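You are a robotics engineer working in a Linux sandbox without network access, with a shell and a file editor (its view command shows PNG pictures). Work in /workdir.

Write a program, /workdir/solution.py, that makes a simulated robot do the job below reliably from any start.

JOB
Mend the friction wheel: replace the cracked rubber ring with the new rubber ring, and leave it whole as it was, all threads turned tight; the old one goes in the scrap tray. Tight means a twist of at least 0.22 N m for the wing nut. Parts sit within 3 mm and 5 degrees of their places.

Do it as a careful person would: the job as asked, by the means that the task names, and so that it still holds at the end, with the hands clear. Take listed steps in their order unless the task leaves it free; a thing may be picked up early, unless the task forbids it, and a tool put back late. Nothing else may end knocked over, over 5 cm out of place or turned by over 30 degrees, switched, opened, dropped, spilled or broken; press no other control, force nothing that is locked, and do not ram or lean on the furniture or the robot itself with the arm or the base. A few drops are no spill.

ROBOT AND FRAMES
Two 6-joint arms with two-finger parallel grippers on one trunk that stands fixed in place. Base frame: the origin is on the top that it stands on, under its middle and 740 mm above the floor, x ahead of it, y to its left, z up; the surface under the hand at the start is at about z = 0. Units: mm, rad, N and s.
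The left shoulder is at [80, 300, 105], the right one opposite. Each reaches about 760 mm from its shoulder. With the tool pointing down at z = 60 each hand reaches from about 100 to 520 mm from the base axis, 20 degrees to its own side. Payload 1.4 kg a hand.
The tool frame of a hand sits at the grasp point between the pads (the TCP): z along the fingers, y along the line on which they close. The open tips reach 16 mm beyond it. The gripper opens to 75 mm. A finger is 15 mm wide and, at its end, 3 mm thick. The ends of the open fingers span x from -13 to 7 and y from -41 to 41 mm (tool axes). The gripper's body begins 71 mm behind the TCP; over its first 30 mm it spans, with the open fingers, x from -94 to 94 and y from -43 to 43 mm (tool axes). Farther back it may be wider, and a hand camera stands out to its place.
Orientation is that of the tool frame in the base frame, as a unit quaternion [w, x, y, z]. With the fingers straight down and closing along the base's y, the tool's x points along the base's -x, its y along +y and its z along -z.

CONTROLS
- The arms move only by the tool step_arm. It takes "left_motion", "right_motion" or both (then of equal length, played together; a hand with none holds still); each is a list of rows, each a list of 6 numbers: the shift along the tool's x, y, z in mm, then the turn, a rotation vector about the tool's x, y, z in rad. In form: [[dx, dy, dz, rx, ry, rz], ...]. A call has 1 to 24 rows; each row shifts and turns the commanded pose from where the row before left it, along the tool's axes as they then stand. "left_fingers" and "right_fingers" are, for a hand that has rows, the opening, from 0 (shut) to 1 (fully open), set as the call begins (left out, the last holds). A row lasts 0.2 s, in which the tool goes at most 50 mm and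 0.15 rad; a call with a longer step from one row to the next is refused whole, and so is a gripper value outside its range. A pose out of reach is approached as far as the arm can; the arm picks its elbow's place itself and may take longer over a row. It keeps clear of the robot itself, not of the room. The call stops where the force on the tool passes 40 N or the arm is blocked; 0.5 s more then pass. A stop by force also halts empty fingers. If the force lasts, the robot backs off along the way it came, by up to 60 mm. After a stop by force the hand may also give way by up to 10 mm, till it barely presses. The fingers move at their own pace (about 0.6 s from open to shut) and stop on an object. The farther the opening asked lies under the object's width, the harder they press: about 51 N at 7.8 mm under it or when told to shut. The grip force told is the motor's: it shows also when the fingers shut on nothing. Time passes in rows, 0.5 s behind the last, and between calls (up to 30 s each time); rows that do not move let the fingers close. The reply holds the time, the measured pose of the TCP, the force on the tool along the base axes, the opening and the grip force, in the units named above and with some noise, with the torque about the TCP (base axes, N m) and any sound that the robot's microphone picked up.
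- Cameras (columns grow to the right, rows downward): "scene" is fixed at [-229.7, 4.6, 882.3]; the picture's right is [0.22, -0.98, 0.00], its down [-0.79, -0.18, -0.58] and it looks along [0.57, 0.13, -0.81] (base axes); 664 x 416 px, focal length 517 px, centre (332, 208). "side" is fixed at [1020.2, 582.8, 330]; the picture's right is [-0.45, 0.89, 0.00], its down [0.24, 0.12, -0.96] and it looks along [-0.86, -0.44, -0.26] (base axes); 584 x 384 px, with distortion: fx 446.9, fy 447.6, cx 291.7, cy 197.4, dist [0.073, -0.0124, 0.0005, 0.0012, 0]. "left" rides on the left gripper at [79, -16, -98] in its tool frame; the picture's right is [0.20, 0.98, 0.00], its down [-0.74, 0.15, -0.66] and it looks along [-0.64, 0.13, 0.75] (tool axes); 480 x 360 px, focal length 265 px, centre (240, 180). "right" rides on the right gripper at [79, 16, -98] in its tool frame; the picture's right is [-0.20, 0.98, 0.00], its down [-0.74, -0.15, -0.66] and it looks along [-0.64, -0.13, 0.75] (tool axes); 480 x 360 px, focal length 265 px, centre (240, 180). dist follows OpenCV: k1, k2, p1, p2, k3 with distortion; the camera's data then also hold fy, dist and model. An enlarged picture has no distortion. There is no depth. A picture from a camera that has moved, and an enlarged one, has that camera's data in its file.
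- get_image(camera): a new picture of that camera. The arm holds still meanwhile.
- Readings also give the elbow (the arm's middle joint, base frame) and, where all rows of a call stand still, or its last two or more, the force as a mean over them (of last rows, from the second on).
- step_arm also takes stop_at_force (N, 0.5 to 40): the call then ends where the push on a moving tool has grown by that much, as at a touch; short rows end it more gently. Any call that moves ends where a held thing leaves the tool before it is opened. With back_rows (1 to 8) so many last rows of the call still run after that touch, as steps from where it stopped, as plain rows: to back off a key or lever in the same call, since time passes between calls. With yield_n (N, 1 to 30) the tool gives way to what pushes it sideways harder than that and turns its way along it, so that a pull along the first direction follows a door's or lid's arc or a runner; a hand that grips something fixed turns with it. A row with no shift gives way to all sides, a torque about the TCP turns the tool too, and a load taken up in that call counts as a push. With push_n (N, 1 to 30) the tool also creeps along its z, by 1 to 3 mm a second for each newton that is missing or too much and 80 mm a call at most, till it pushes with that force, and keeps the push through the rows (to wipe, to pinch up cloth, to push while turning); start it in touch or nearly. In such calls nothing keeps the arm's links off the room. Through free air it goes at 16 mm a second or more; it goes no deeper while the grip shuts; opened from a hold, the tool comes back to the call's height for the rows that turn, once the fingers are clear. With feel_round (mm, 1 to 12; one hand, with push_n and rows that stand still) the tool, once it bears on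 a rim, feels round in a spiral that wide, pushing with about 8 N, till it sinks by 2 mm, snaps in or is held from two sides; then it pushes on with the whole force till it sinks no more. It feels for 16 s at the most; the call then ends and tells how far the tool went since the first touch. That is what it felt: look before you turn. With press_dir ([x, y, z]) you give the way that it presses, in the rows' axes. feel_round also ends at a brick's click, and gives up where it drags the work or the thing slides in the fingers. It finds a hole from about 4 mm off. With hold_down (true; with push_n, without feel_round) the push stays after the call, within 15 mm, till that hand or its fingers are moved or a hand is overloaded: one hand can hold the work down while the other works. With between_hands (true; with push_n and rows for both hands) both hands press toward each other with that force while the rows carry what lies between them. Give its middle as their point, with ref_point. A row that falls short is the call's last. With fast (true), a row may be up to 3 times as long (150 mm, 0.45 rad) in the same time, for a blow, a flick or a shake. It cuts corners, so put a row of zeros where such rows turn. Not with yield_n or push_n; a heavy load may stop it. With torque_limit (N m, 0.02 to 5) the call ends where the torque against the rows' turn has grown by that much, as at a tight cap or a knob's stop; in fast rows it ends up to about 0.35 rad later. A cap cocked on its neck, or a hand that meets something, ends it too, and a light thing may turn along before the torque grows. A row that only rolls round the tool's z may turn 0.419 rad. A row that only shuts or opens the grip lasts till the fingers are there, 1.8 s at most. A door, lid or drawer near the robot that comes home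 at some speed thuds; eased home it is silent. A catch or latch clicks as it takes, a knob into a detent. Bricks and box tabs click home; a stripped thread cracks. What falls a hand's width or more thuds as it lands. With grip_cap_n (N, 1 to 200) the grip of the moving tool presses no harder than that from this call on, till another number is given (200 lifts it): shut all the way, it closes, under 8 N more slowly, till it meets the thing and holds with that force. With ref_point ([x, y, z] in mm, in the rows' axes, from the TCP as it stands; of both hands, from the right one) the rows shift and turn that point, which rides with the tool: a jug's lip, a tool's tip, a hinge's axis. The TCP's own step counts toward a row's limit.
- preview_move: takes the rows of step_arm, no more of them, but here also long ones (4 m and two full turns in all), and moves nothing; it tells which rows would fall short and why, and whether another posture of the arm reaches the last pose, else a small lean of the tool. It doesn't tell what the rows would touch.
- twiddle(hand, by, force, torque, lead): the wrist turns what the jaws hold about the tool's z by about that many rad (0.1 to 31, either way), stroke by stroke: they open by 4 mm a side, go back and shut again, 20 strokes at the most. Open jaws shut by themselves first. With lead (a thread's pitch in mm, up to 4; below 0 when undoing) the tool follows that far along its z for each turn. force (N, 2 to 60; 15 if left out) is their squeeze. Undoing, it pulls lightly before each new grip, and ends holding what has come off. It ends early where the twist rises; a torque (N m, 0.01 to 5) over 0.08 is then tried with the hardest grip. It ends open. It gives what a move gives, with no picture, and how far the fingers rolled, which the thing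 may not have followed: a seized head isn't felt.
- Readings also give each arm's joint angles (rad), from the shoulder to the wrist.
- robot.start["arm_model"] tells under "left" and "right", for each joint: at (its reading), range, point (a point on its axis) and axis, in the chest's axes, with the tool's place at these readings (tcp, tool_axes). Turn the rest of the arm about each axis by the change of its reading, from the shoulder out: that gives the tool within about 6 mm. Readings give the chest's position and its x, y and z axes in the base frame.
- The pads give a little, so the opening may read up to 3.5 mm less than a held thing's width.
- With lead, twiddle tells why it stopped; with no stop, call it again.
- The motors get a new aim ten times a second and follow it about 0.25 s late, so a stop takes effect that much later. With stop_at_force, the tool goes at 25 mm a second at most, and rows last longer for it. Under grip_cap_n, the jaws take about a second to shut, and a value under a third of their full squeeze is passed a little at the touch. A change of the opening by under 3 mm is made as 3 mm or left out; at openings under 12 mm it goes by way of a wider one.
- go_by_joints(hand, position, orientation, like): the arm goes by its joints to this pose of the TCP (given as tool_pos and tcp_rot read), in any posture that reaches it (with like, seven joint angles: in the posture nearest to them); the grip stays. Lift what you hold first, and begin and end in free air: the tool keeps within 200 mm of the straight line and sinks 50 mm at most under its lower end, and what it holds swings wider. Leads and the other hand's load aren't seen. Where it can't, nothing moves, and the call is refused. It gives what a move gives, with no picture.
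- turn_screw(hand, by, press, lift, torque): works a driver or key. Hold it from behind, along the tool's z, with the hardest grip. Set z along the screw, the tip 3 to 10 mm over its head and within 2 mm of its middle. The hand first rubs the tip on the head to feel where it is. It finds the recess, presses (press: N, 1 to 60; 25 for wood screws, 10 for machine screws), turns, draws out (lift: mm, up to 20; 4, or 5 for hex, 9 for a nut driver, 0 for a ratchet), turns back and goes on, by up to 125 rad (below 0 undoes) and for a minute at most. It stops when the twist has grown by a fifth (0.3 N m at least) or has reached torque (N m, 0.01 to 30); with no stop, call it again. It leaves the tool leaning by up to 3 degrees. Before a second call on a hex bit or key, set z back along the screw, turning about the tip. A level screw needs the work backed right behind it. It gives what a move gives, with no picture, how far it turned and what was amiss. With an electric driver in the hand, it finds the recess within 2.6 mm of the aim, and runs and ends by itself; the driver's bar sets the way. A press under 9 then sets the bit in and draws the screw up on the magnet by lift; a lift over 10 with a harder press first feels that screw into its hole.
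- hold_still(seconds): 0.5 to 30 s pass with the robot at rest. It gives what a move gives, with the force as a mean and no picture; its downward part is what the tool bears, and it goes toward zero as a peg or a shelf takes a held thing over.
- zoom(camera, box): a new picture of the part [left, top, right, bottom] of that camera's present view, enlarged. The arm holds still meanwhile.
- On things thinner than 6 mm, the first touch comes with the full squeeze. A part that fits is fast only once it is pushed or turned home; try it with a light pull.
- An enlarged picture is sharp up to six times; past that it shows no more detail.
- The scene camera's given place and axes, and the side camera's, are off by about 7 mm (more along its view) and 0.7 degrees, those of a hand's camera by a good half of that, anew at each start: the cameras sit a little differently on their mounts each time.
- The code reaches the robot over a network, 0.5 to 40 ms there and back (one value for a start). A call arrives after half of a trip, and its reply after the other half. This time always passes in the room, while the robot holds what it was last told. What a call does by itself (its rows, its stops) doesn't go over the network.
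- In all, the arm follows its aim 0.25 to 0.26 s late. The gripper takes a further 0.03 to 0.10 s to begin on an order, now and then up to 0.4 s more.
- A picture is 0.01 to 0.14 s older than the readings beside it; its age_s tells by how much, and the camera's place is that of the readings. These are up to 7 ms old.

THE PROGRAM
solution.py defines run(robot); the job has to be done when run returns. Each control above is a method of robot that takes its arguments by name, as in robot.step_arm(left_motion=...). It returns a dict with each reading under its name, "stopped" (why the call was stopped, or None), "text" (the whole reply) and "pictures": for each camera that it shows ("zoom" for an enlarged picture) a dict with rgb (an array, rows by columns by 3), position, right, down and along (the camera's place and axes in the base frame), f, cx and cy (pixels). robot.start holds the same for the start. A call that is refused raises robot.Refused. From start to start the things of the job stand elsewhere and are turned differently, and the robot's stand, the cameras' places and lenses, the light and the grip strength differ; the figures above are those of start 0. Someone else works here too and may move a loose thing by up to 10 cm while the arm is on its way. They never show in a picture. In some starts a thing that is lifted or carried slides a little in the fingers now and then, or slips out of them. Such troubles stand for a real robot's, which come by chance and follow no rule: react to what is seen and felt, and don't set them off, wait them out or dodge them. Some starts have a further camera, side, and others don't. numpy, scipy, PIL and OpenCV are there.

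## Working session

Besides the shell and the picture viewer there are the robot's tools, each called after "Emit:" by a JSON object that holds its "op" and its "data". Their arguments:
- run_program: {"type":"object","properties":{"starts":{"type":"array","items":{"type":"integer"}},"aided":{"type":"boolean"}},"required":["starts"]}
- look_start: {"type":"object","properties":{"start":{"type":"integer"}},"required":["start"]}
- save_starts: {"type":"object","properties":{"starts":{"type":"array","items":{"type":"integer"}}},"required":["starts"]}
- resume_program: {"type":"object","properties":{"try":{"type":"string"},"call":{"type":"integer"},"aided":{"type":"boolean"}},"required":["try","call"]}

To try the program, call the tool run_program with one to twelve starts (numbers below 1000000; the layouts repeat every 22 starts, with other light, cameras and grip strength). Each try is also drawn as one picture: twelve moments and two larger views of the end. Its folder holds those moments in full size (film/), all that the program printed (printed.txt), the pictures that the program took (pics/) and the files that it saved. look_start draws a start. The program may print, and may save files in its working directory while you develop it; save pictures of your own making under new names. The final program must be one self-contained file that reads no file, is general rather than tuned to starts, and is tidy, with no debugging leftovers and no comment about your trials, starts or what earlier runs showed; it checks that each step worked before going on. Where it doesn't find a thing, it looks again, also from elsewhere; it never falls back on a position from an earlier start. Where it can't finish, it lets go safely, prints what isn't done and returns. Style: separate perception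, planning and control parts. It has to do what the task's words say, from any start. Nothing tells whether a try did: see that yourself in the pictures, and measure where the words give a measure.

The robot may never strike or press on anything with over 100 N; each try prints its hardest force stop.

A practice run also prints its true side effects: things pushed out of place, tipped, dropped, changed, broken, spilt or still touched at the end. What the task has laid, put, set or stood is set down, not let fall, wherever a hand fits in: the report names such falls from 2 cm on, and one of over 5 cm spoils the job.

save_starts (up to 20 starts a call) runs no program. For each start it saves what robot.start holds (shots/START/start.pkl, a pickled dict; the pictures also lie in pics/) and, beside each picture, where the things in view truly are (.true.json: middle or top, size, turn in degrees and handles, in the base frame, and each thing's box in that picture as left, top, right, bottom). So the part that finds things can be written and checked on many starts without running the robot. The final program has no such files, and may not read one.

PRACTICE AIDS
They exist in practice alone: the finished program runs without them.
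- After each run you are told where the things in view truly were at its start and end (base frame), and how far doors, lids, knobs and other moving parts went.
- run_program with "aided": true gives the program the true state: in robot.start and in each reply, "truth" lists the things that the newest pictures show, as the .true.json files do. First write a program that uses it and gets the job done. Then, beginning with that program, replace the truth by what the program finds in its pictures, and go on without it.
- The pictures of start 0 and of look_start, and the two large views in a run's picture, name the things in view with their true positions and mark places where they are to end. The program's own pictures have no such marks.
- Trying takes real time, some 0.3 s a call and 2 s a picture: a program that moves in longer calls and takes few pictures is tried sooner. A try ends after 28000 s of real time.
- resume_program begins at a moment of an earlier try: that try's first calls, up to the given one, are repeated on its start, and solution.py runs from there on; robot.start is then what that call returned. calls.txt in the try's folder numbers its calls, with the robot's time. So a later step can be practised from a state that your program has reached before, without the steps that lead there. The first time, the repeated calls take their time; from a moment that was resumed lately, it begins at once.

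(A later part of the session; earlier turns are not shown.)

```bash
cd /workdir && wc -l src/* && cat src/p4*
```

```text
  134 src/p0.py
  567 src/p1.py
  383 src/p2.py
  411 src/p3.py
  539 src/p4.py
 2034 total

# --------------------------------------------------------------------------------------
# The job
# --------------------------------------------------------------------------------------

# Offsets to try in turn when a part comes to rest on a stud instead of going over it.
NEAR_MISSES = [np.zeros(3)] + [radius * way for radius in (1.6, 3.0) for way in spokes(6)[[0, 3, 1, 4, 2, 5]]]
# The roll, height and lean of the tool over the wheel while the arm is calibrated.
WHEEL_VIEWS = [(0, 105, 0), (0.9, 102, 0), (1.7, 102, 0), (0, 115, 0.3), (-0.9, 102, 0), (-1.7, 102, 0)]
# How far to the side one look after another is taken, to get past a finger or out of a glare.
SIDESTEPS = (0, 45, -45)
HUB_WIDTH, HUB_OPENING = 26.5, 45.0
NUT_LIKENESS = 0.67


class Job:
    def __init__(self, robot):
        start = robot.start
        chest = frame(np.array(start["chest axes"]).T, start["chest position"])
        models = {side: Kinematics(start["arm_model"][side], chest) for side in ("left", "right")}
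        self.link, self.table = Link(robot), Table([model.shoulder for model in models.values()])
        self.arm, self.helper = (Arm(self.link, side, model, self.table) for side, model in models.items())
        self.scene_balance = colour_balance(start["pictures"]["scene"]["rgb"])
        self.first_scene = Picture(start["pictures"]["scene"], self.scene_balance)
        self.studs, self.threaded = {}, {}

    @property
    def wheel(self):
        return self.table.things["wheel"]

    def steps(self):
        return [("find the wheel", self.get_ready),
                ("find the tray", self.survey),
                ("find the new ring", self.fetch_new_ring),
                ("find room for the clamp plate", self.reserve_room),
                *[(f"take off {nut}", partial(self.take_off_nut, nut)) for nut in NUTS],
                ("take off the clamp plate", self.take_off_plate),
                ("lay the cracked ring in the scrap tray", self.scrap_old_ring),
                ("seat the new ring", self.seat_new_ring),
                ("put the clamp plate back", self.seat_plate),
                *[(f"screw {nut} back on", partial(self.screw_on_nut, nut)) for nut in NUTS],
                *[(f"check that {nut} is tight", partial(self.screw_on_nut, nut)) for nut in NUTS],
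                ("check the mended wheel", self.inspect)]

    def attempt(self, step, tries=6):
        for left in reversed(range(tries)):
            try:
                return step()
            except Missed as miss:
                DEBUG.p('MISSED', miss)  # dev
                if isinstance(miss, Slipped):
                    self.table.place(miss.name, miss.pose)
                    self.threaded.pop(miss.name, None)
                if not left:
                    raise Failed(str(miss))

    # Looking

    def look(self, arm):
        """A picture of the table, past what the hand holds."""
        picture = arm.look().past(ring_hulls(arm.pose @ arm.load) if arm.holds in RING_MASKS else [])
        self.table.note(picture)
        return picture

    def scene(self):
        return Picture(self.link.call("get_image", camera="scene")["pictures"]["scene"], self.scene_balance)

    def viewpoints(self, arm, name):
        """Where to look for a thing: where it last was, where the scene camera spots it, then all round."""
        finder, scenes = FINDERS[name], [self.scene]
        if name in self.table.things:
            yield viewpoint(arm.kinematics, self.table.position(name), finder.height)
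        else:
            scenes.insert(0, lambda: self.first_scene)
        for scene in scenes:
            spot = finder.spot(scene())
            if spot.score > 0.06:
                yield viewpoint(arm.kinematics, spot.pose[:3, 3], finder.height)
        yield from lookouts(arm.kinematics)

    def locate(self, arm, name):
        """Finds a thing with a hand's camera."""
        finder = FINDERS[name]
        for view, aside in zip(self.viewpoints(arm, name), itertools.cycle(SIDESTEPS)):
            arm.travel(view, FULL_OPENING, roughly=True)
            picture = self.look(arm)
            spot = finder.spot(picture)
            better = viewpoint(arm.kinematics, spot.pose[:3, 3], finder.height, aside)
            if spot.score > 0.1 and apart(better[:3, 3], view[:3, 3]) > 35:
                arm.travel(better, roughly=True)
                picture = self.look(arm)
                spot = finder.spot(picture)
            near = spot.pose if spot.score > 0.1 else self.table.things.get(name)
            pose = None if near is None else finder.find(picture, near)
            DEBUG.p('locate', name, '%.2f' % spot.score, DEBUG.desc(pose), DEBUG.truth(name))  # dev
            if pose is not None:
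                self.table.place(name, pose)
                return pose
        raise Missed(f"the {name} is nowhere to be seen")

    def lies_at(self, name, place, slack):
        """Looks whether a large thing lies level at a place, within so many mm to the side."""
        off = invert(place) @ self.locate(self.arm, name)
        DEBUG.p('lies at', to_step(off)[:3], np.degrees(tilt_of(off)))  # dev
        return np.abs(off[:2, 3]).max() < slack and abs(off[2, 3]) < max(10, slack / 2) and tilt_of(off) < 0.08

    def look_at_nut(self, name, ground, size=35.0):
        """An enlarged picture of a point of the ground, past what else might be taken for this nut."""
        return self.arm.look(ground + [0, 0, NUT_H], size).past(self.table.hulls(name, ground[2]))

    def locate_nut(self, name):
        """Finds a loose nut: from close by if it should stand on the free table, else by a search."""
        arm, place = self.arm, self.table.position(name)
        for roll in (0.0, 1.2) if self.table.lies_free(name) else ():
            arm.travel(grip_from_above(flat(place), arm.azimuth(place) + roll, 55), NUT_OPENING)
            nut = find_nut(self.look_at_nut(name, place), place, 20)
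            DEBUG.p('locate', name, DEBUG.desc(nut), DEBUG.nut(arm))  # dev
            if nut is not None:
                return nut
        return self.search_nut(name)

    def search_nut(self, name):
        """Looks over the wheel and the table, in widening rounds, for a nut that may lie in any way."""
        arm, last = self.arm, at_height(self.table.position(name), 0)
        rounds = np.concatenate([np.zeros((1, 3)), 110 * spokes(6), 230 * spokes(6)])
        for aim in apply(flat(last, arm.azimuth(last)), rounds):
            view = viewpoint(arm.kinematics, aim)
            if self.table.headroom()[cells(view[:3, 3])] < 0.7 * BERTH:
                continue
            arm.travel(view, FULL_OPENING, roughly=True)
            picture = self.look(arm)
            for ground, within in ((aim, 140), (at_height(self.wheel[:3, 3], NUT_SEAT), PLATE_R)):
                spot = spot_stray_nut(picture.past(self.table.hulls(name, ground[2])), ground, within)
                if spot.score > 0.3 and self.table.in_the_open(spot.pose[:3, 3]):
                    match = match_nut(self.look_at_nut(name, spot.pose[:3, 3], 45), spot.pose[:3, 3])
                    DEBUG.p('search', name, '%.2f %.2f' % (spot.score, match.score), DEBUG.desc(match.pose), DEBUG.things('wing nut'))  # dev
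                    if match.score > NUT_LIKENESS:
                        return match.pose
        raise Failed(f"{name} is nowhere to be seen")

    # Getting ready

    def get_ready(self):
        """Chooses the arm that is nearer to the wheel and calibrates it on views of the wheel."""
        spot = spot_wheel(self.first_scene)
        if spot.score < 0.1:
            self.arm.retreat()
            self.helper.retreat()
            spot = spot_wheel(self.scene())
        arms = sorted((self.arm, self.helper), key=lambda arm: apart(arm.kinematics.shoulder, spot.pose[:3, 3]))
        self.arm, self.helper = arms
        arm, sightings = self.arm, []
        self.helper.retreat()
        arm.calibrate_camera()
        wheel = self.locate(arm, "wheel")
        centre = wheel[:3, 3]
        for roll, height, lean in WHEEL_VIEWS:
            arm.move(tool_down(centre + [0, 0, height], arm.azimuth(centre) + roll, lean), rest=2, opening=30)
            picture = arm.look(centre + [0, 0, NUT_SEAT], 85)
            seen = find_wheel(picture, spot_wheel(picture).pose)
            DEBUG.p('wheel', DEBUG.desc(seen))  # dev
            if seen is not None:
                seen = facing(seen, yaw_of(wheel) + wrap(yaw_of(seen) - yaw_of(wheel), 2 * np.pi / 3))
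                sightings.append((arm.reached, invert(picture.pose) @ seen))
        if len(sightings) < 4:
            raise Missed("the wheel shows too poorly")
        self.table.forget()
        self.table.place("wheel", arm.calibrate_joints(sightings, wheel))
        self.table.place("old ring", self.wheel @ shift(z=DISC_TOP))
        self.table.place("plate", self.wheel @ shift(z=PLATE_SEAT))
        for name, stud in zip(NUTS, STUDS):
            self.table.place(name, self.wheel @ shift(*at_height(stud, NUT_SEAT)))

    def survey(self):
        self.table.note(self.first_scene)
        self.locate(self.arm, "tray")
        for view in lookouts(self.arm.kinematics):
            self.arm.travel(view, FULL_OPENING, roughly=True)
            self.look(self.arm)

    def fetch_new_ring(self):
        """Finds the new ring; if it lies before the other arm, that one brings it nearer."""
        arm, helper, name = self.arm, self.helper, "new ring"
        if not helper.holds:
            try:
                ring = self.locate(arm, name)
                if apart(ring[:3, 3], helper.position) > 170 and apart(ring[:3, 3], arm.kinematics.shoulder) < 560:
                    return ring
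            except Missed:
                self.table.things.pop(name, None)
            arm.retreat()
            helper.calibrate_camera()
            self.pick_ring(helper, name, self.locate(helper, name), flat(self.handover_place(name)))
        place = flat(self.handover_place(name))
        self.put_ring(helper, name, place, 20)
        helper.retreat()
        return self.locate(arm, name)

    def handover_place(self, name):
        return self.free_place(name, np.mean(self.table.shoulders, 0) + [150, 0, 0], self.table.shoulders, 480)

    # Lifting and setting down

    def draw_clear(self, arm):
        """If the thing in the hand lies on the table partly under the wheel's rim, slides it out."""
        held = (arm.pose @ arm.load)[:3, 3]
        away = at_height(held - self.wheel[:3, 3], 0)
        overlap = RING_R + RADII[arm.holds] + 8 - np.linalg.norm(away)
        if overlap > 0 and held[2] < (DISC_TOP if arm.holds in NUTS else RING_H / 2):
            arm.move(shift(*at_height(away * overlap / np.linalg.norm(away), 6)) @ arm.aim, pace=6)

    def free_place(self, name, near, shoulders, reach):
        place = self.table.parking_place(name, near, shoulders, reach)
        if place is None:
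            raise Failed(f"there is no room on the table for the {name}")
        return place

    def reserve_room(self):
        place = self.free_place("plate", self.wheel[:3, 3], [self.arm.kinematics.shoulder], 370)
        self.table.place("plate's place", flat(place))

    def set_down(self, name, pose):
        arm = self.arm
        arm.travel(shift(z=18) @ arm.holding_at(pose))
        gap = arm.lower(arm.holding_at(pose))
        DEBUG.state(arm, 'set down %s gap %.1f' % (name, gap), name=name)  # dev
        if abs(gap) > 10:
            self.table.shun(name, pose[:3, 3])
            raise Missed(f"the {name} didn't come to rest on the table")
        self.table.place(name, shift(z=gap) @ pose)
        arm.release(arm.opening + 16)

    def park(self, name):
        """Sets the thing in the hand down on a free part of the table."""
        arm = self.arm
        place = self.free_place(name, (arm.pose @ arm.load)[:3, 3], [arm.kinematics.shoulder], 370)
        pose = best_turn(arm, self.table, name, flat(place), arm.load, arm.opening + 16).plan
        if pose is None:
            self.table.shun(name, place)
            raise Missed(f"the arm can't set the {name} down")
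        self.set_down(name, pose)

    # Loose nuts

    def stand_nut(self, name):
        """Brings a loose nut to stand on a free part of the table, wherever and however it lies."""
        arm, stud = self.arm, self.studs[name]
        if not arm.holds and apart(self.table.position(name), stud) < 25:
            with suppress(Gone):
                Wrench(arm, name, stud, STUD_TOP - 2).undo()
        for _ in range(6):
            if arm.holds:
                self.put_nut_down(name)
            nut = self.locate_nut(name)
            self.table.place(name, nut)
            if stands_ready(arm, self.table, name):
                return nut
            if tilt_of(nut) > 3 and not can_right(arm, self.table, name):
                self.table.place(name, nut @ spin(np.pi))
            self.take_stray_nut(name)
        raise Missed(f"{name} doesn't come to stand")

    def take_stray_nut(self, name):
        arm, nut, tried = self.arm, self.table.things[name], []
        ground = at_height(apply(nut, BOSS), ground_under(nut))
        while len(tried) < 4 and (grip := plan_nut_grip(arm, self.table, name, tried)):
            tried.append(grip.tool)
            if not arm.travel(shift(z=56) @ grip.tool, grip.opening, roughly=True):
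                continue
            match = match_nut(self.look_at_nut(name, ground), ground)
            error = shift(*at_height(apply(match.pose, BOSS) - ground, 0) * (match.score > NUT_LIKENESS))
            arm.settle(shift(z=52) @ error @ grip.tool, 1.0)
            gap = arm.lower(error @ grip.tool)
            DEBUG.state(arm, 'stray %.2f %s lean %.2f room %.0f gap %.1f' % (match.score, error[:2, 3], tilt_of(grip.tool) - np.pi, self.table.finger_room(apply(grip.tool, finger_points(grip.opening)), name), gap), name=name)  # dev
            if abs(gap) < 10:
                arm.move(shift(z=gap - 5) @ error @ grip.tool)
                arm.grasp(name, shift(z=gap) @ error @ nut, 23, 14.5)
                self.draw_clear(arm)
                arm.rise()
                DEBUG.state(arm, 'stray up', name=name)  # dev
                return
        raise Missed(f"the fingers don't get at {name}")

    def put_nut_down(self, name):
        """Sets the nut in the hand down upright if the grip allows that, else so that it can be stood up next."""
        arm, lying = self.arm, self.table.things[name]
        righting = righting_grip(lying).tool
        if tilt_of(lying) < 1:
            self.park(name)
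        elif np.allclose((righting @ arm.load)[:3, :3], lying[:3, :3], atol=0.15) and can_right(arm, self.table, name):
            self.set_down(name, grounded(righted(righting) @ arm.load))
        else:
            self.set_down(name, plan_righting_place(arm, self.table, name))

    # Taking the wheel apart

    def take_off_nut(self, name):
        arm = self.arm
        if name not in self.studs:
            self.studs[name] = self.sight_stud(NUTS.index(name))
            self.threaded[name] = Wrench(arm, name, self.studs[name], NUT_SEAT)
        if name in self.threaded:
            self.threaded[name].undo()
            DEBUG.state(arm, 'off at %.1f' % self.threaded[name].height, name=name)  # dev
            del self.threaded[name]
            arm.rise()
            arm.refit_load(fit_held_nut, arm.look(apply(arm.pose, [0, 0, 12]), 20))
        self.stand_nut(name)

    def sight_stud(self, index):
        """The place of a stud as it is seen from the posture that works its nut."""
        arm, stud = self.arm, apply(self.wheel, STUDS[index])
        arm.travel(grip_from_above(flat(stud), arm.azimuth(stud), TRAVEL_HEIGHT), NUT_OPENING)
        picture = arm.look(apply(self.wheel, [0, 0, NUT_SEAT]), 85)
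        fit = fit_outlines(picture, self.wheel, wheel_outlines(range(index, 3)), [8, 4, 2], [3, 3, 3, 0.01, 0.01, 0.01])
        DEBUG.p('stud', fit.support, fit.seen, apply(fit.pose, STUDS[index]) - stud)  # dev
        return apply(fit.pose, STUDS[index]) if fit.holds() else stud

    def pick_plate(self, plate):
        arm = self.arm
        grip = grip_from_above(plate, arm.azimuth(plate[:3, 3]), PLATE_H + GRIP_HEIGHT)
        arm.travel(grip @ shift(z=-25), HUB_OPENING)
        plate = fit_plate(arm.look(), plate)
        DEBUG.p('close', DEBUG.desc(plate), DEBUG.truth('plate'))  # dev
        if plate is None:
            raise Missed("the plate isn't where it was")
        grip = grip_from_above(plate, heading_of(grip), PLATE_H + GRIP_HEIGHT)
        arm.move(grip, pace=10)
        arm.settle(grip, 1.0)
        arm.grasp("plate", plate, HUB_WIDTH)
        arm.lift()
        DEBUG.state(arm, 'plate up', name='plate')  # dev

    def take_off_plate(self):
        arm = self.arm
        self.table.things.pop("plate's place", None)
        if not arm.holds:
            plate = self.locate(arm, "plate")
            if self.table.lies_free("plate"):
                return
            self.pick_plate(plate)
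        arm.refit_load(fit_plate, arm.look())
        self.park("plate")
        self.locate(arm, "plate")
        if not self.table.lies_free("plate"):
            raise Missed("the plate doesn't lie free on the table")

    # The rings

    def pick_ring(self, arm, name, ring, target):
        """Takes a ring by its wall, in a grasp that suits the target."""
        plan = plan_ring_move(arm, self.table, name, ring, target)
        if plan is None:
            raise Failed(f"the {arm.side} arm can't take the {name} to its place")
        held, ring = plan
        DEBUG.p('plan', name, DEBUG.plan, 'roll %.0f' % np.degrees(wrap(yaw_of(ring) - arm.azimuth(ring[:3, 3]))))  # dev
        for height in (35, 75):
            arm.travel(ring @ shift(z=height) @ invert(held), RING_OPENING)
            seen = fit_ring(arm.look(), ring, RING_MASKS[name])
            DEBUG.p('close', DEBUG.desc(seen), DEBUG.truth(name))  # dev
            if seen is not None:
                break
        else:
            raise Missed(f"the {name} isn't where it was")
        ring = facing(seen, yaw_of(ring))
        grip = ring @ invert(held)
        arm.move(grip, pace=10)
        arm.settle(grip, 1.2)
        arm.grasp(name, ring, RING_H)
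        self.draw_clear(arm)
        arm.lift()
        DEBUG.state(arm, 'ring up', name=name)  # dev

    def put_ring(self, arm, name, place, slack=10):
        """Sets the ring in the hand down; it may meet its place so many mm too high or too low."""
        put = best_turn(arm, self.table, name, place, arm.load, RING_OPENING).plan
        if put is None:
            raise Failed(f"the {arm.side} arm can't bring the {name} to its place")
        arm.travel(shift(z=40) @ arm.holding_at(put))
        arm.refit_load(partial(fit_ring, mask=RING_MASKS[name]), arm.look())
        arm.settle(shift(z=34) @ arm.holding_at(put), 1.0)
        gap = arm.lower(arm.holding_at(put), slack + 10)
        DEBUG.state(arm, 'put %s gap %.1f' % (name, gap), name=name)  # dev
        if abs(gap) > slack:
            raise Missed(f"the {name} didn't go down into its place")
        self.table.place(name, shift(z=gap) @ put)
        arm.release(RING_H + 12)
        arm.rise()

    def tray_floor(self):
        return self.locate(self.arm, "tray") @ shift(z=TRAY_FLOOR)

    def scrap_old_ring(self):
        arm, name = self.arm, "old ring"
        if not arm.holds:
            floor = self.tray_floor()
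            if self.lies_at(name, floor, 28):
                return
            self.pick_ring(arm, name, self.table.things[name], floor)
        self.put_ring(arm, name, self.tray_floor(), 14)
        if not self.lies_at(name, self.tray_floor(), 28):
            raise Missed("the cracked ring doesn't lie in the tray")

    def seat_new_ring(self):
        arm, name, seat = self.arm, "new ring", self.wheel @ shift(z=DISC_TOP)
        if not arm.holds:
            self.pick_ring(arm, name, self.fetch_new_ring(), seat)
        self.put_ring(arm, name, seat)
        if not self.lies_at(name, seat, 3.5):
            raise Missed("the new ring doesn't sit true")

    # Putting the wheel together

    def put_plate(self):
        """Lowers the plate in the hand over the studs."""
        arm = self.arm
        for offset in NEAR_MISSES:
            seats = [shift(*offset) @ self.wheel @ shift(z=PLATE_SEAT) @ spin(angle) for angle in STUD_ANGLES]
            seat = min(seats, key=lambda seat: abs(wrap(heading_of(arm.holding_at(seat)) - arm.azimuth(seat[:3, 3]))))
            (arm.move if offset.any() else arm.travel)(shift(z=24) @ arm.holding_at(seat))
            arm.refit_load(fit_plate, arm.look())
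            arm.settle(shift(z=18) @ arm.holding_at(seat))
            gap = arm.lower(arm.holding_at(seat))
            DEBUG.state(arm, 'plate gap %.1f' % gap, name='plate')  # dev
            if abs(gap) < 4:
                self.table.place("plate", seat)
                arm.release(HUB_OPENING)
                return
        raise Missed("the plate doesn't go over the studs")

    def seat_plate(self):
        if not self.arm.holds:
            self.pick_plate(self.locate(self.arm, "plate"))
        self.put_plate()
        if not self.lies_at("plate", self.wheel @ shift(z=PLATE_SEAT), 6):
            raise Missed("the plate doesn't sit true")

    def pick_nut(self, name):
        arm, nut = self.arm, self.stand_nut(name)
        arm.travel(shift(z=24) @ pickup_grip(arm, nut), NUT_OPENING)
        nut = find_nut(arm.look(apply(nut, [0, 0, NUT_H]), 25), nut[:3, 3], 8)
        DEBUG.p('close', DEBUG.desc(nut), DEBUG.nut(arm))  # dev
        if nut is None:
            raise Missed(f"{name} isn't where it was")
        nut = facing(nut, heading_of(arm.aim) + wrap(yaw_of(nut) - heading_of(arm.aim), np.pi))
        grip = grip_from_above(nut, yaw_of(nut), GRIP_HEIGHT - 1)
        arm.move(grip, pace=8)
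        arm.settle(grip)
        arm.grasp(name, nut, NUT_WIDTH)

    def start_nut(self, name):
        """Sets the nut in the hand on its stud and turns it until a pull shows that the thread has caught."""
        arm, stud = self.arm, self.studs[name]
        azimuth = arm.azimuth(stud)

        def holding(place, height, roll):
            return arm.holding_at(flat(place + [0, 0, height], azimuth + roll))

        arm.travel(holding(stud, STUD_TOP + 26, ROLL_LIMIT))
        for offset in NEAR_MISSES:
            arm.refit_load(fit_held_nut, arm.look(apply(arm.pose, [0, 0, 12]), 20))
            place = stud
            for _ in range(2):
                arm.settle(holding(place + offset, STUD_TOP + 26, ROLL_LIMIT), 1.0, 2)
                seen = fit_stud(arm.look(place + [0, 0, STUD_TOP], 30), place)
                DEBUG.p('stud', None if seen is None else seen - stud)  # dev
                place = place if seen is None else seen
            place = place + offset
            arm.move(holding(place, STUD_TOP + 5, ROLL_LIMIT), pace=10)
            arm.settle(holding(place, STUD_TOP + 4, ROLL_LIMIT), 0.6)
            gap = arm.lower(holding(place, STUD_TOP, ROLL_LIMIT))
            DEBUG.state(arm, 'nut gap %.1f' % gap, place + [0, 0, STUD_TOP + GRIP_HEIGHT], name=name)  # dev
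            arm.move(holding(place, STUD_TOP + gap - 8, -np.pi / 2), swing=0.14, rest=0)
            rest = arm.position[2]
            arm.move(shift(z=18) @ arm.aim)
            DEBUG.state(arm, 'pull %.1f' % (arm.position[2] - rest), place + [0, 0, STUD_TOP + GRIP_HEIGHT], name=name)  # dev
            if arm.held_back(rest):
                arm.holds = None
                return
            arm.move(holding(stud, STUD_TOP + 26, -np.pi / 2), rest=0)
            arm.move(holding(stud, STUD_TOP + 26, ROLL_LIMIT))
        raise Missed(f"{name} doesn't take the thread")

    def screw_on_nut(self, name):
        arm = self.arm
        if name in self.threaded:
            self.threaded[name].engage(0.3)
        else:
            self.pick_nut(name)
            self.start_nut(name)
            self.threaded[name] = Wrench(arm, name, self.studs[name], STUD_TOP - 2.8)
            self.table.place(name, self.threaded[name].nut)
        wrench = self.threaded[name]
        wrench.tighten()
        DEBUG.state(arm, 'tight at %.1f' % wrench.height, name=name)  # dev
        if wrench.height > NUT_SEAT + 2.5:
            wrench.undo()
            del self.threaded[name]
            raise Missed(f"{name} jams before it is down")
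        wrench.height = NUT_SEAT
        arm.release(NUT_OPENING)

    def inspect(self):
        """Looks whether the plate and all three nuts are in their places."""
        arm, centre, unseen = self.arm, self.wheel[:3, 3], np.ones(3, bool)
        for aside in SIDESTEPS:
            arm.travel(viewpoint(arm.kinematics, centre, aside=aside), FULL_OPENING)
            fit = fit_outlines(arm.look(), self.wheel, wheel_outlines(range(3)), [6, 3, 2], [3, 3, 3, 0.02, 0.02, 0.02])
            DEBUG.p('inspect', fit.support, fit.seen, to_step(invert(self.wheel) @ fit.pose))  # dev
            unseen &= ~(fit.holds() & (fit.support[3:] >= 10))
            if not unseen.any():
                return
        raise Failed("the wheel doesn't look whole")

    def let_go(self):
        """Sets down what a hand still holds, and draws the hands back."""
        for arm in (self.arm, self.helper):
            if arm.holds:
                arm.lower(shift(z=-(arm.pose @ arm.load)[2, 3]) @ arm.pose)
            arm.release(max(arm.opening, min(arm.opening + 15, HUB_OPENING)))
            arm.retreat()


def run(robot):
    job = Job(robot)
    steps = job.steps()
    steps = DEBUG.begin(job, steps)  # dev
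    try:
        while steps:
            DEBUG.step(job, steps)  # dev
            job.attempt(steps[0][1])
            steps.pop(0)
    except (Failed, robot.Refused) as failure:
        print(f"Stopped, as {failure}. Not done: {'; '.join(name for name, _ in steps)}.")
        DEBUG.p('FAILED', failure)  # dev
    try:
        job.attempt(job.let_go)
    except (Failed, robot.Refused) as failure:
        print(f"The hands are not clear, as {failure}.")
```

```bash
cd /workdir && cat src/p2.py
```

```text
# --------------------------------------------------------------------------------------
# Planning: the arm's kinematics
# --------------------------------------------------------------------------------------

JOINTS = [0, 1, 3, 4, 5, 6]
ELBOW, PITCH_JOINTS, LEAST_BEND = 2, slice(1, 4), 0.3


class Kinematics:
    """Where an arm's six joints put its tool, and how to set them for a pose."""

    def __init__(self, model, chest):
        self.axes = np.array(model["axis"])[JOINTS] @ chest[:3, :3].T
        self.axes /= np.linalg.norm(self.axes, axis=1, keepdims=True)
        self.points = apply(chest, np.array(model["point"])[JOINTS])
        self.rest, self.limits = np.array(model["at"])[JOINTS], np.array(model["range"])[JOINTS]
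        self.limits[ELBOW, 0] = LEAST_BEND
        self.tool = chest @ frame(orthonormal(np.array(model["tool_axes"]).T), model["tcp"])
        self.shoulder = at_height(self.points[0], 0)

    @property
    def inwards(self):
        """The sign of the azimuths on the other arm's side."""
        return -np.sign(self.shoulder[1])

    def azimuth(self, point):
        return np.arctan2(point[1] - self.shoulder[1], point[0] - self.shoulder[0])

    def forward_with_slopes(self, angles):
        pose, axes, points = np.eye(4), [], []
        for axis, point, angle in zip(self.axes, self.points, angles - self.rest):
            axes.append(pose[:3, :3] @ axis)
            points.append(apply(pose, point))
            rotation = turn(axis * angle)
            pose = pose @ frame(rotation, point - rotation @ point)
        pose = pose @ self.tool
        return pose, np.c_[np.cross(axes, pose[:3, 3] - points), axes].T

    def forward(self, angles):
        return self.forward_with_slopes(angles)[0]

    def inverse(self, target, angles=None):
        """The angles for a pose, whatever their limits; None beyond the arm's length."""
        if angles is None:
            azimuth = self.azimuth(target[:3, 3])
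            angles = self.rest + np.array([azimuth, 0, 0, 0, 0, wrap(heading_of(target) - azimuth)]) * self.axes[:, 2]
        weights = np.array([1, 1, 1, 200, 200, 200.0])
        for _ in range(30):
            pose, slopes = self.forward_with_slopes(angles)
            rotation = cv2.Rodrigues(target[:3, :3] @ pose[:3, :3].T)[0][:, 0]
            error = weights * np.r_[target[:3, 3] - pose[:3, 3], rotation]
            if np.linalg.norm(error) < 0.01:
                return angles
            slopes = weights[:, None] * slopes
            change = np.linalg.solve(slopes.T @ slopes + 4 * np.eye(6), slopes.T @ error)
            angles = angles + change * min(1, 0.4 / np.abs(change).max())
        return None

    def allows(self, angles, margin):
        low, high = self.limits.T
        return angles is not None and np.all((low + margin < angles) & (angles < high - margin))

    def leaning(self, target, lean):
        """This pose with its fingers leaning away from the shoulder."""
        axis = direction(self.azimuth(target[:3, 3]) - np.pi / 2)
        return frame(turn(lean * axis) @ target[:3, :3], target[:3, 3])


def straight_path(kinematics, start, target, pivot, pace, swing):
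    """Tool poses that take a point of the tool along a straight line and keep the wrist within its range."""
    ends = np.array([apply(start, pivot), apply(target, pivot)])
    rolls = [wrap(heading_of(pose) - kinematics.azimuth(end)) for pose, end in zip((start, target), ends)]
    leans = [spin(-heading_of(pose)) @ pose for pose in (start, target)]
    tilt = to_step(invert(leans[0]) @ leans[1])[3:]

    def pose_at(part):
        point = ends[0] + part * (ends[1] - ends[0])
        heading = kinematics.azimuth(point) + rolls[0] + part * (rolls[1] - rolls[0])
        rotation = turn([0, 0, heading]) @ leans[0][:3, :3] @ turn(part * tilt)
        return frame(rotation, point - rotation @ pivot)

    samples = [pose_at(part) for part in np.linspace(0, 1, 9)]
    steps = np.array([to_step(invert(first) @ second) for first, second in zip(samples, samples[1:])])
    longest = max(np.linalg.norm(steps[:, :3], axis=1).max() / pace, np.linalg.norm(steps[:, 3:], axis=1).max() / swing)
    count = max(1, int(np.ceil(8 * longest - 0.01)))
    return [pose_at(part / count) for part in range(1, count + 1)]


def joint_rows(kinematics, start, target, fast):
    """The rows from one set of angles to another, so many that none is too long and only the last joint moves fast."""
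    longest = np.array([49, 0.148]) * (3 if fast else 1)
    for count in itertools.count(max(1, int(np.ceil(np.abs(target - start)[:-1].max() / 0.13)))):
        poses = [kinematics.forward(angles) for angles in np.linspace(start, target, count + 1)]
        steps = np.array([to_step(invert(first) @ second) for first, second in zip(poses, poses[1:])])
        if np.all(np.linalg.norm(steps.reshape(-1, 2, 3), axis=2) < longest):
            return np.where(np.abs(steps) < [0.02] * 3 + [1e-4] * 3, 0.0, steps).tolist()


def viewpoint(kinematics, place, height=220.0, aside=0.0):
    """A tool pose in easy reach whose camera, at up to this height, sees a place clear of the fingers."""
    azimuth, distance = kinematics.azimuth(place), np.clip(apart(place, kinematics.shoulder), 180, 800)
    origin = kinematics.shoulder + aside * direction(azimuth + np.pi / 2)
    for height in np.arange(height, 190, -20):
        for lean in np.arange(0, 0.7, 0.05):
            tool = tool_down([0, 0, 0], azimuth, lean)
            eye = origin + (distance - height * np.tan(0.5 + lean)) * direction(azimuth) + [0, 0, height]
            tool = shift(*(eye - apply(tool, [79, 0, -98]))) @ tool
            ahead = (tool[:3, 3] - kinematics.shoulder) @ direction(azimuth)
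            angles = kinematics.inverse(tool) if ahead > 120 else None
            if kinematics.allows(angles, 0.05) and angles[ELBOW] > 0.8:
                return tool
    return tool


def lookouts(kinematics):
    """Tool poses near the shoulder that between them look over the arm's part of the table."""
    views = kinematics.inwards * np.array([(-0.1, -0.8), (0.0, 0.0), (0.6, 0.0), (0.8, 0.5)])
    return [tool_down(kinematics.shoulder + 200 * direction(azimuth) + [0, 0, 170], azimuth + roll, 0.15)
            for azimuth, roll in views]


# --------------------------------------------------------------------------------------
# Planning: room on the table, and grasps
# --------------------------------------------------------------------------------------

NUTS = ["nut 1", "nut 2", "nut 3"]
RADII = {"wheel": RING_R, "old ring": RING_R, "new ring": RING_R, "plate": PLATE_R, "plate's place": PLATE_R,
         **dict.fromkeys(NUTS, WING_R)}
# The upright solids of each thing: middle, inner and outer radius, and top.
SOLIDS = {"wheel": [((0, 0), -1, DISC_R, DISC_TOP)] + [(stud[:2], -1, 10, STUD_TOP) for stud in STUDS],
          "tray": [((0, 0), 92, TRAY_HALF, TRAY_RIM)],
          "plate": [((0, 0), -1, PLATE_R, PLATE_H), ((0, 0), -1, HUB_R, HUB_TOP)],
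          **dict.fromkeys(RING_MASKS, [((0, 0), 60, RING_R, RING_H)]),
          **dict.fromkeys(NUTS, [((0, 0), -1, WING_R, 2 * NUT_H)])}
HAND_POINTS, HAND_R = np.array([(55, 0, -85), (-55, 0, -85), (-45, 0, -200)]), 50.0
MAST_R, BERTH = 50.0, 125.0
GRIP_HEIGHT = TIP + 3
RING_OPENING, NUT_OPENING = 34.0, 30.0
Choice = namedtuple("Choice", "cost plan")


def cheapest(choices):
    return min(choices, key=lambda choice: choice.cost).plan


class Table:
    """The known things, and the cells of the grid that are seen to hold nothing tall."""

    def __init__(self, shoulders):
        self.shoulders = shoulders
        self.forget()

    def forget(self):
        self.things = {}
        self.low = np.any([apart(GRID, shoulder) < 150 for shoulder in self.shoulders], 0)

    def note(self, picture):
        self.low |= from_above(picture, "table", 0)

    def place(self, name, pose):
        self.things[name] = pose
        self.low |= self.distance(name, GRID) < 25

    def shun(self, name, point):
        """Keeps a thing away from a point where it can't be set down."""
        self.low &= apart(GRID, point) > max(RADII[name], 30)

    def position(self, name):
        return self.things[name][:3, 3]

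    def distance(self, name, points):
        if name == "tray":
            return np.abs(apply(invert(self.things[name]), points)[..., :2]).max(-1) - TRAY_HALF
        return apart(points, self.position(name)) - RADII[name]

    def room(self, points, but):
        """How far these points are from the known things."""
        return np.min([self.distance(name, points) for name in self.things if name not in but], 0)

    def lies_free(self, name):
        """Whether a thing lies level on the bare table, clear of the others."""
        pose = self.things[name]
        return pose[2, 3] < 12 and tilt_of(pose) < 0.08 and self.room(pose[:3, 3], [name]) > RADII[name] + 8

    def hulls(self, name, ground):
        """What may be taken for a stray nut that lies on the table or, with the ground at its height, on the plate."""
        things = self.things
        nut = round_hull((0, 0), (12, 0), (WING_R + 4, 10), (WING_R + 4, 21))
        hulls = [apply(things[other], nut) for other in NUTS if other != name]
        if ground > DISC_TOP:
            studs = [round_hull(stud, (HOLE_R, NUT_SEAT), (HOLE_R, STUD_TOP + 1)) for stud in STUDS]
            off_plate = np.array([(PLATE_R - 1, NUT_SEAT), (2 * PLATE_R, NUT_SEAT)])
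            return hulls + [apply(things["wheel"], stud) for stud in studs] + ring_hulls(things["wheel"], off_plate)
        tray = [(x * (TRAY_HALF + 5), y * (TRAY_HALF + 5), z) for x in (-1, 1) for y in (-1, 1) for z in (15, TRAY_RIM)]
        wheel = round_hull((0, 0), (RING_R + 3, DISC_TOP), (RING_R + 3, PLATE_SEAT), (PLATE_R - 15, STUD_TOP))
        return hulls + [apply(things["tray"], tray), apply(things["wheel"], wheel)] + ring_hulls(things["new ring"])

    def finger_room(self, points, but):
        """How far sideways the nearest of these points is from anything that stands higher than it."""
        rooms = [np.inf]
        for name in self.things.keys() & SOLIDS.keys() - {but}:
            local = apply(invert(self.things[name]), points)
            for middle, inner, outer, top in SOLIDS[name]:
                beside = local[local[:, 2] < top - 4, :2] - middle
                radii = np.linalg.norm(beside, np.inf if name == "tray" else 2, axis=1)
                rooms.extend(np.maximum(inner - radii, radii - outer))
        return min(rooms)

    def clearance(self, ignored):
        """For each cell, how far it is from any unseen patch that is wider than so many cells, its corners included."""
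        unseen = cv2.morphologyEx((~self.low).astype(np.uint8), cv2.MORPH_OPEN, np.ones((3, 3), np.uint8))
        cores = cv2.erode(unseen, np.ones((ignored, ignored), np.uint8))
        wide = unseen & cv2.dilate(cores, np.ones((2 * ignored - 1, 2 * ignored - 1), np.uint8))
        return np.minimum(CELL * cv2.distanceTransform(1 - wide, cv2.DIST_L2, 5), apart(GRID, [0, 0]) - MAST_R)

    def in_the_open(self, point):
        """Whether a point of the table is seen to be clear of tall things and of the robot."""
        return self.clearance(7)[cells(point)] > 0 and apart(point, [[0, 0, 0], *self.shoulders]).min() > 130

    def headroom(self):
        return self.clearance(15)

    def corridor_room(self, name, points, headings):
        """The room beside a hand that leans in low, from these headings, on a thing at these points."""
        corridor = points + np.multiply.outer([0, 50, 100, 150], direction(headings))
        return np.minimum(self.room(corridor, [name, "plate's place"]), self.clearance(7)[cells(corridor)] + 15).min(0)

    def parking_place(self, name, near, shoulders, reach):
        """The free place for a thing that lies nearest to a point and within reach of these shoulders."""
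        room, footing = self.room(GRID, [name]) - RADII[name], self.clearance(7) - RADII[name]
        headroom = self.headroom()
        distances = np.array([apart(GRID, shoulder) for shoulder in shoulders])
        for squeeze in (0, 10, 20):
            free = (room > 37 - squeeze) & (footing > 30 - squeeze) & (headroom > BERTH - squeeze)
            free &= (distances.min(0) > 205 - squeeze) & (distances.max(0) < reach + squeeze)
            if free.any():
                return GRID[free][apart(GRID[free], near).argmin()]
        return None

    def skirting(self, poses, shoulder):
        """A path, bowed in towards the shoulder if it would pass nearer to something tall than its ends lie."""
        points, headroom = np.array([pose[:3, 3] for pose in poses]), self.headroom()
        radii = apart(points, shoulder)
        inwards = (shoulder - points) * [1, 1, 0] / radii[:, None]
        wanted = np.minimum(np.linspace(*headroom[cells(points[[0, -1]])], len(points)), BERTH)
        arch, choices = np.sin(np.linspace(0, np.pi, len(points))).clip(0), []
        for bow in np.linspace(0, 0.45, 6) * apart(points[0], points[-1]):
            shifts = inwards * np.clip(radii - 240, 0, bow * arch)[:, None]
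            choices.append(Choice((wanted - headroom[cells(points + shifts)]).max() + 0.2 * bow, shifts))
        DEBUG.bow = np.linalg.norm(cheapest(choices), axis=1).max()  # dev
        return [shift(*offset) @ pose for offset, pose in zip(cheapest(choices), poses)]


def cells(points):
    indices = np.round((np.asarray(points) - GRID[0, 0])[..., :2] / CELL).astype(int)
    return tuple(np.moveaxis(np.clip(indices, 0, np.array(GRID.shape[:2]) - 1), -1, 0))


def finger_points(opening):
    """Points on the outer faces of the fingers, in the tool's frame; the edges far from the camera slope far out."""
    near = [(6, 2, TIP), (6, 7, -8), (8, 10, -22), (10, 11, -27)]
    far = [(-5 - 1.1 * back, 2 + 0.13 * back, TIP - back) for back in range(0, 81, 8)]
    return np.array([(x, side * (opening / 2 + y), z) for side in (-1, 1) for x, y, z in near + far])


def grip_from_above(part, heading, height=GRIP_HEIGHT):
    """The tool pose that is square on a nut or on the plate's hub."""
    return facing(part, heading) @ tool_down([0, 0, height], 0.0)


def pickup_grip(arm, nut):
    """The grip along the wings of a standing nut that needs the least roll."""
    azimuth = arm.azimuth(nut[:3, 3])
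    return grip_from_above(nut, azimuth + wrap(yaw_of(nut) - azimuth, np.pi))


def stands_ready(arm, table, name):
    """Whether a nut stands on the bare table with room for the fingers."""
    fingers = apply(pickup_grip(arm, table.things[name]), finger_points(NUT_OPENING))
    return table.lies_free(name) and table.finger_room(fingers, name) > 2


def ring_in_hand(lean, side):
    """A ring's pose in the tool's frame when its wall is gripped on this side."""
    tool = tool_down(np.zeros(3), 0.0, lean)
    return invert(shift(*([0, side * RING_WALL_R, RING_H / 2 + 1] - 10 * tool[:3, 2])) @ tool)


def best_turn(arm, table, name, place, held, opening):
    """Of the turns of a held thing at a place, the reachable one that leaves the hand the most room."""
    headroom, choices = table.headroom(), []
    for roll in np.radians(np.arange(-90, 91, 10)):
        pose = facing(place, arm.azimuth(place[:3, 3]) + roll - heading_of(invert(held)))
        tool = pose @ invert(held)
        room = table.finger_room(apply(tool, finger_points(opening)), name)
        overhead = np.clip(HAND_R + 50 - headroom[cells(apply(tool, HAND_POINTS))], 0, None).mean()
        choices.append(Choice(10 * abs(roll) + 2 * max(0, 25 - room) + 10 * max(0, -room) + overhead, pose))
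    for choice in sorted(choices, key=lambda choice: choice.cost):
        if all(arm.solve(shift(z=rise) @ choice.plan @ invert(held), margin=0.03) is not None for rise in (45, -8)):
            return choice
    return Choice(np.inf, None)


def plan_ring_move(arm, table, name, source, target):
    """The grasp that suits both places best, with the ring's turn at the source; None if there is none."""
    best_cost, best = np.inf, None
    for lean in (0.0, 0.15, 0.3, 0.45, 0.55, 0.65, 0.72):
        for side in (-1, 1):
            held = ring_in_hand(lean, side)
            if 40 * lean < best_cost:
                pick, put = (best_turn(arm, table, name, place, held, RING_OPENING) for place in (source, target))
                if 40 * lean + pick.cost + put.cost < best_cost:
                    best_cost, best = 40 * lean + pick.cost + put.cost, (held, pick.plan)
                    DEBUG.plan = (lean, side, round(pick.cost), round(put.cost))  # dev
    return best


# A fallen nut is taken by the tips of its wings with a leaning hand, which then rolls half round to stand it up.
RIGHTING_LEANS, RIGHTING_ROLL = (-0.6, 0.8), np.radians(105)
BOSS, WING_TIPS = np.array([0, 0, 8.0]), np.array([0, 0, 15.7])
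NutGrip = namedtuple("NutGrip", "tool opening")


def ground_under(nut):
    return NUT_SEAT if nut[2, 3] > DISC_TOP else 0.0


def nut_grip(nut, angle, lean, ahead=0.0):
    """The grip with the fingertips on the ground. Along the wings it closes on the boss, across them on their tips."""
    across, heading = abs(np.sin(angle)), yaw_of(nut) + angle
    middle, opening = apply(nut, BOSS + across * (WING_TIPS - BOSS)), 32 + 16 * across
    tool = tool_down(middle + ahead * direction(heading), heading, lean) @ shift(x=-6 * lean)
    spare = apply(tool, finger_points(opening))[:, 2].min() - ground_under(nut)
    return NutGrip(tool @ shift(z=spare / np.cos(lean)), opening)


def righting_grip(nut):
    return nut_grip(nut, -np.pi / 2, RIGHTING_LEANS[0])


def righted(tool):
    """The pose in which a righting grip sets its nut down."""
    return tool_down(at_height(tool[:3, 3], 22), heading_of(tool) + np.pi, RIGHTING_LEANS[1])


def can_right(arm, table, name):
    tool = righting_grip(table.things[name]).tool
    return (all(arm.solve(shift(z=rise) @ pose) is not None for pose in (tool, righted(tool)) for rise in (-5, 80))
            and table.corridor_room(name, table.position(name), heading_of(tool)) > 35)


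def plan_nut_grip(arm, table, name, failed):
    """The reachable grip on a stray nut that leaves the fingers the most room and is unlike the failed tool poses."""
    nut, choices = table.things[name], []
    fallen = tilt_of(nut) > 1
    if fallen and not failed and can_right(arm, table, name):
        return righting_grip(nut)
    for angle, lean, ahead in itertools.product(np.arange(24) * np.pi / 12, (-0.3, 0.0, 0.3, 0.55, 0.75), (-4, 0, 4)):
        grip = nut_grip(nut, angle, lean, ahead)
        swept = np.r_[finger_points(grip.opening), finger_points(grip.opening - 14)]
        room = table.finger_room(apply(grip.tool, swept), name)
        awkward = 6 * abs(lean) + abs(ahead) + 3 * abs(np.sin(2 * angle)) + 2 * abs(abs(np.sin(angle)) - fallen)
        like_failed = sum(np.allclose(grip.tool[:3, :3], tool[:3, :3], atol=0.2) for tool in failed)
        if room > -4:
            choices.append(Choice(awkward + 8 * like_failed - 1.5 * min(room, 8), grip))
    for _, grip in sorted(choices, key=lambda choice: choice.cost):
        if all(arm.solve(shift(z=rise) @ grip.tool, margin=0.08) is not None for rise in (-15, 56)):
            return grip
    return None


def plan_righting_place(arm, table, name):
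    """Where and how to lay the fallen nut in the hand so that there is room to stand it up."""
    points, choices = GRID[np.abs(apart(GRID, arm.kinematics.shoulder) - 290) < 80], []
    lying = tool_down(np.zeros(3), 0.0) @ arm.load
    for side in (-1, 1):
        headings = arm.azimuth(points.T) + side * RIGHTING_ROLL
        costs = apart(points, arm.position) - 10 * np.minimum(table.corridor_room(name, points, headings), 70)
        best = costs.argmin()
        pose = grounded(flat(points[best], headings[best] + np.pi / 2 - yaw_of(lying)) @ shift(*-lying[:3, 3]) @ lying)
        choices.append(Choice(costs[best] + 1000 * (arm.solve(arm.holding_at(pose)) is None), pose))
    return cheapest(choices)
```

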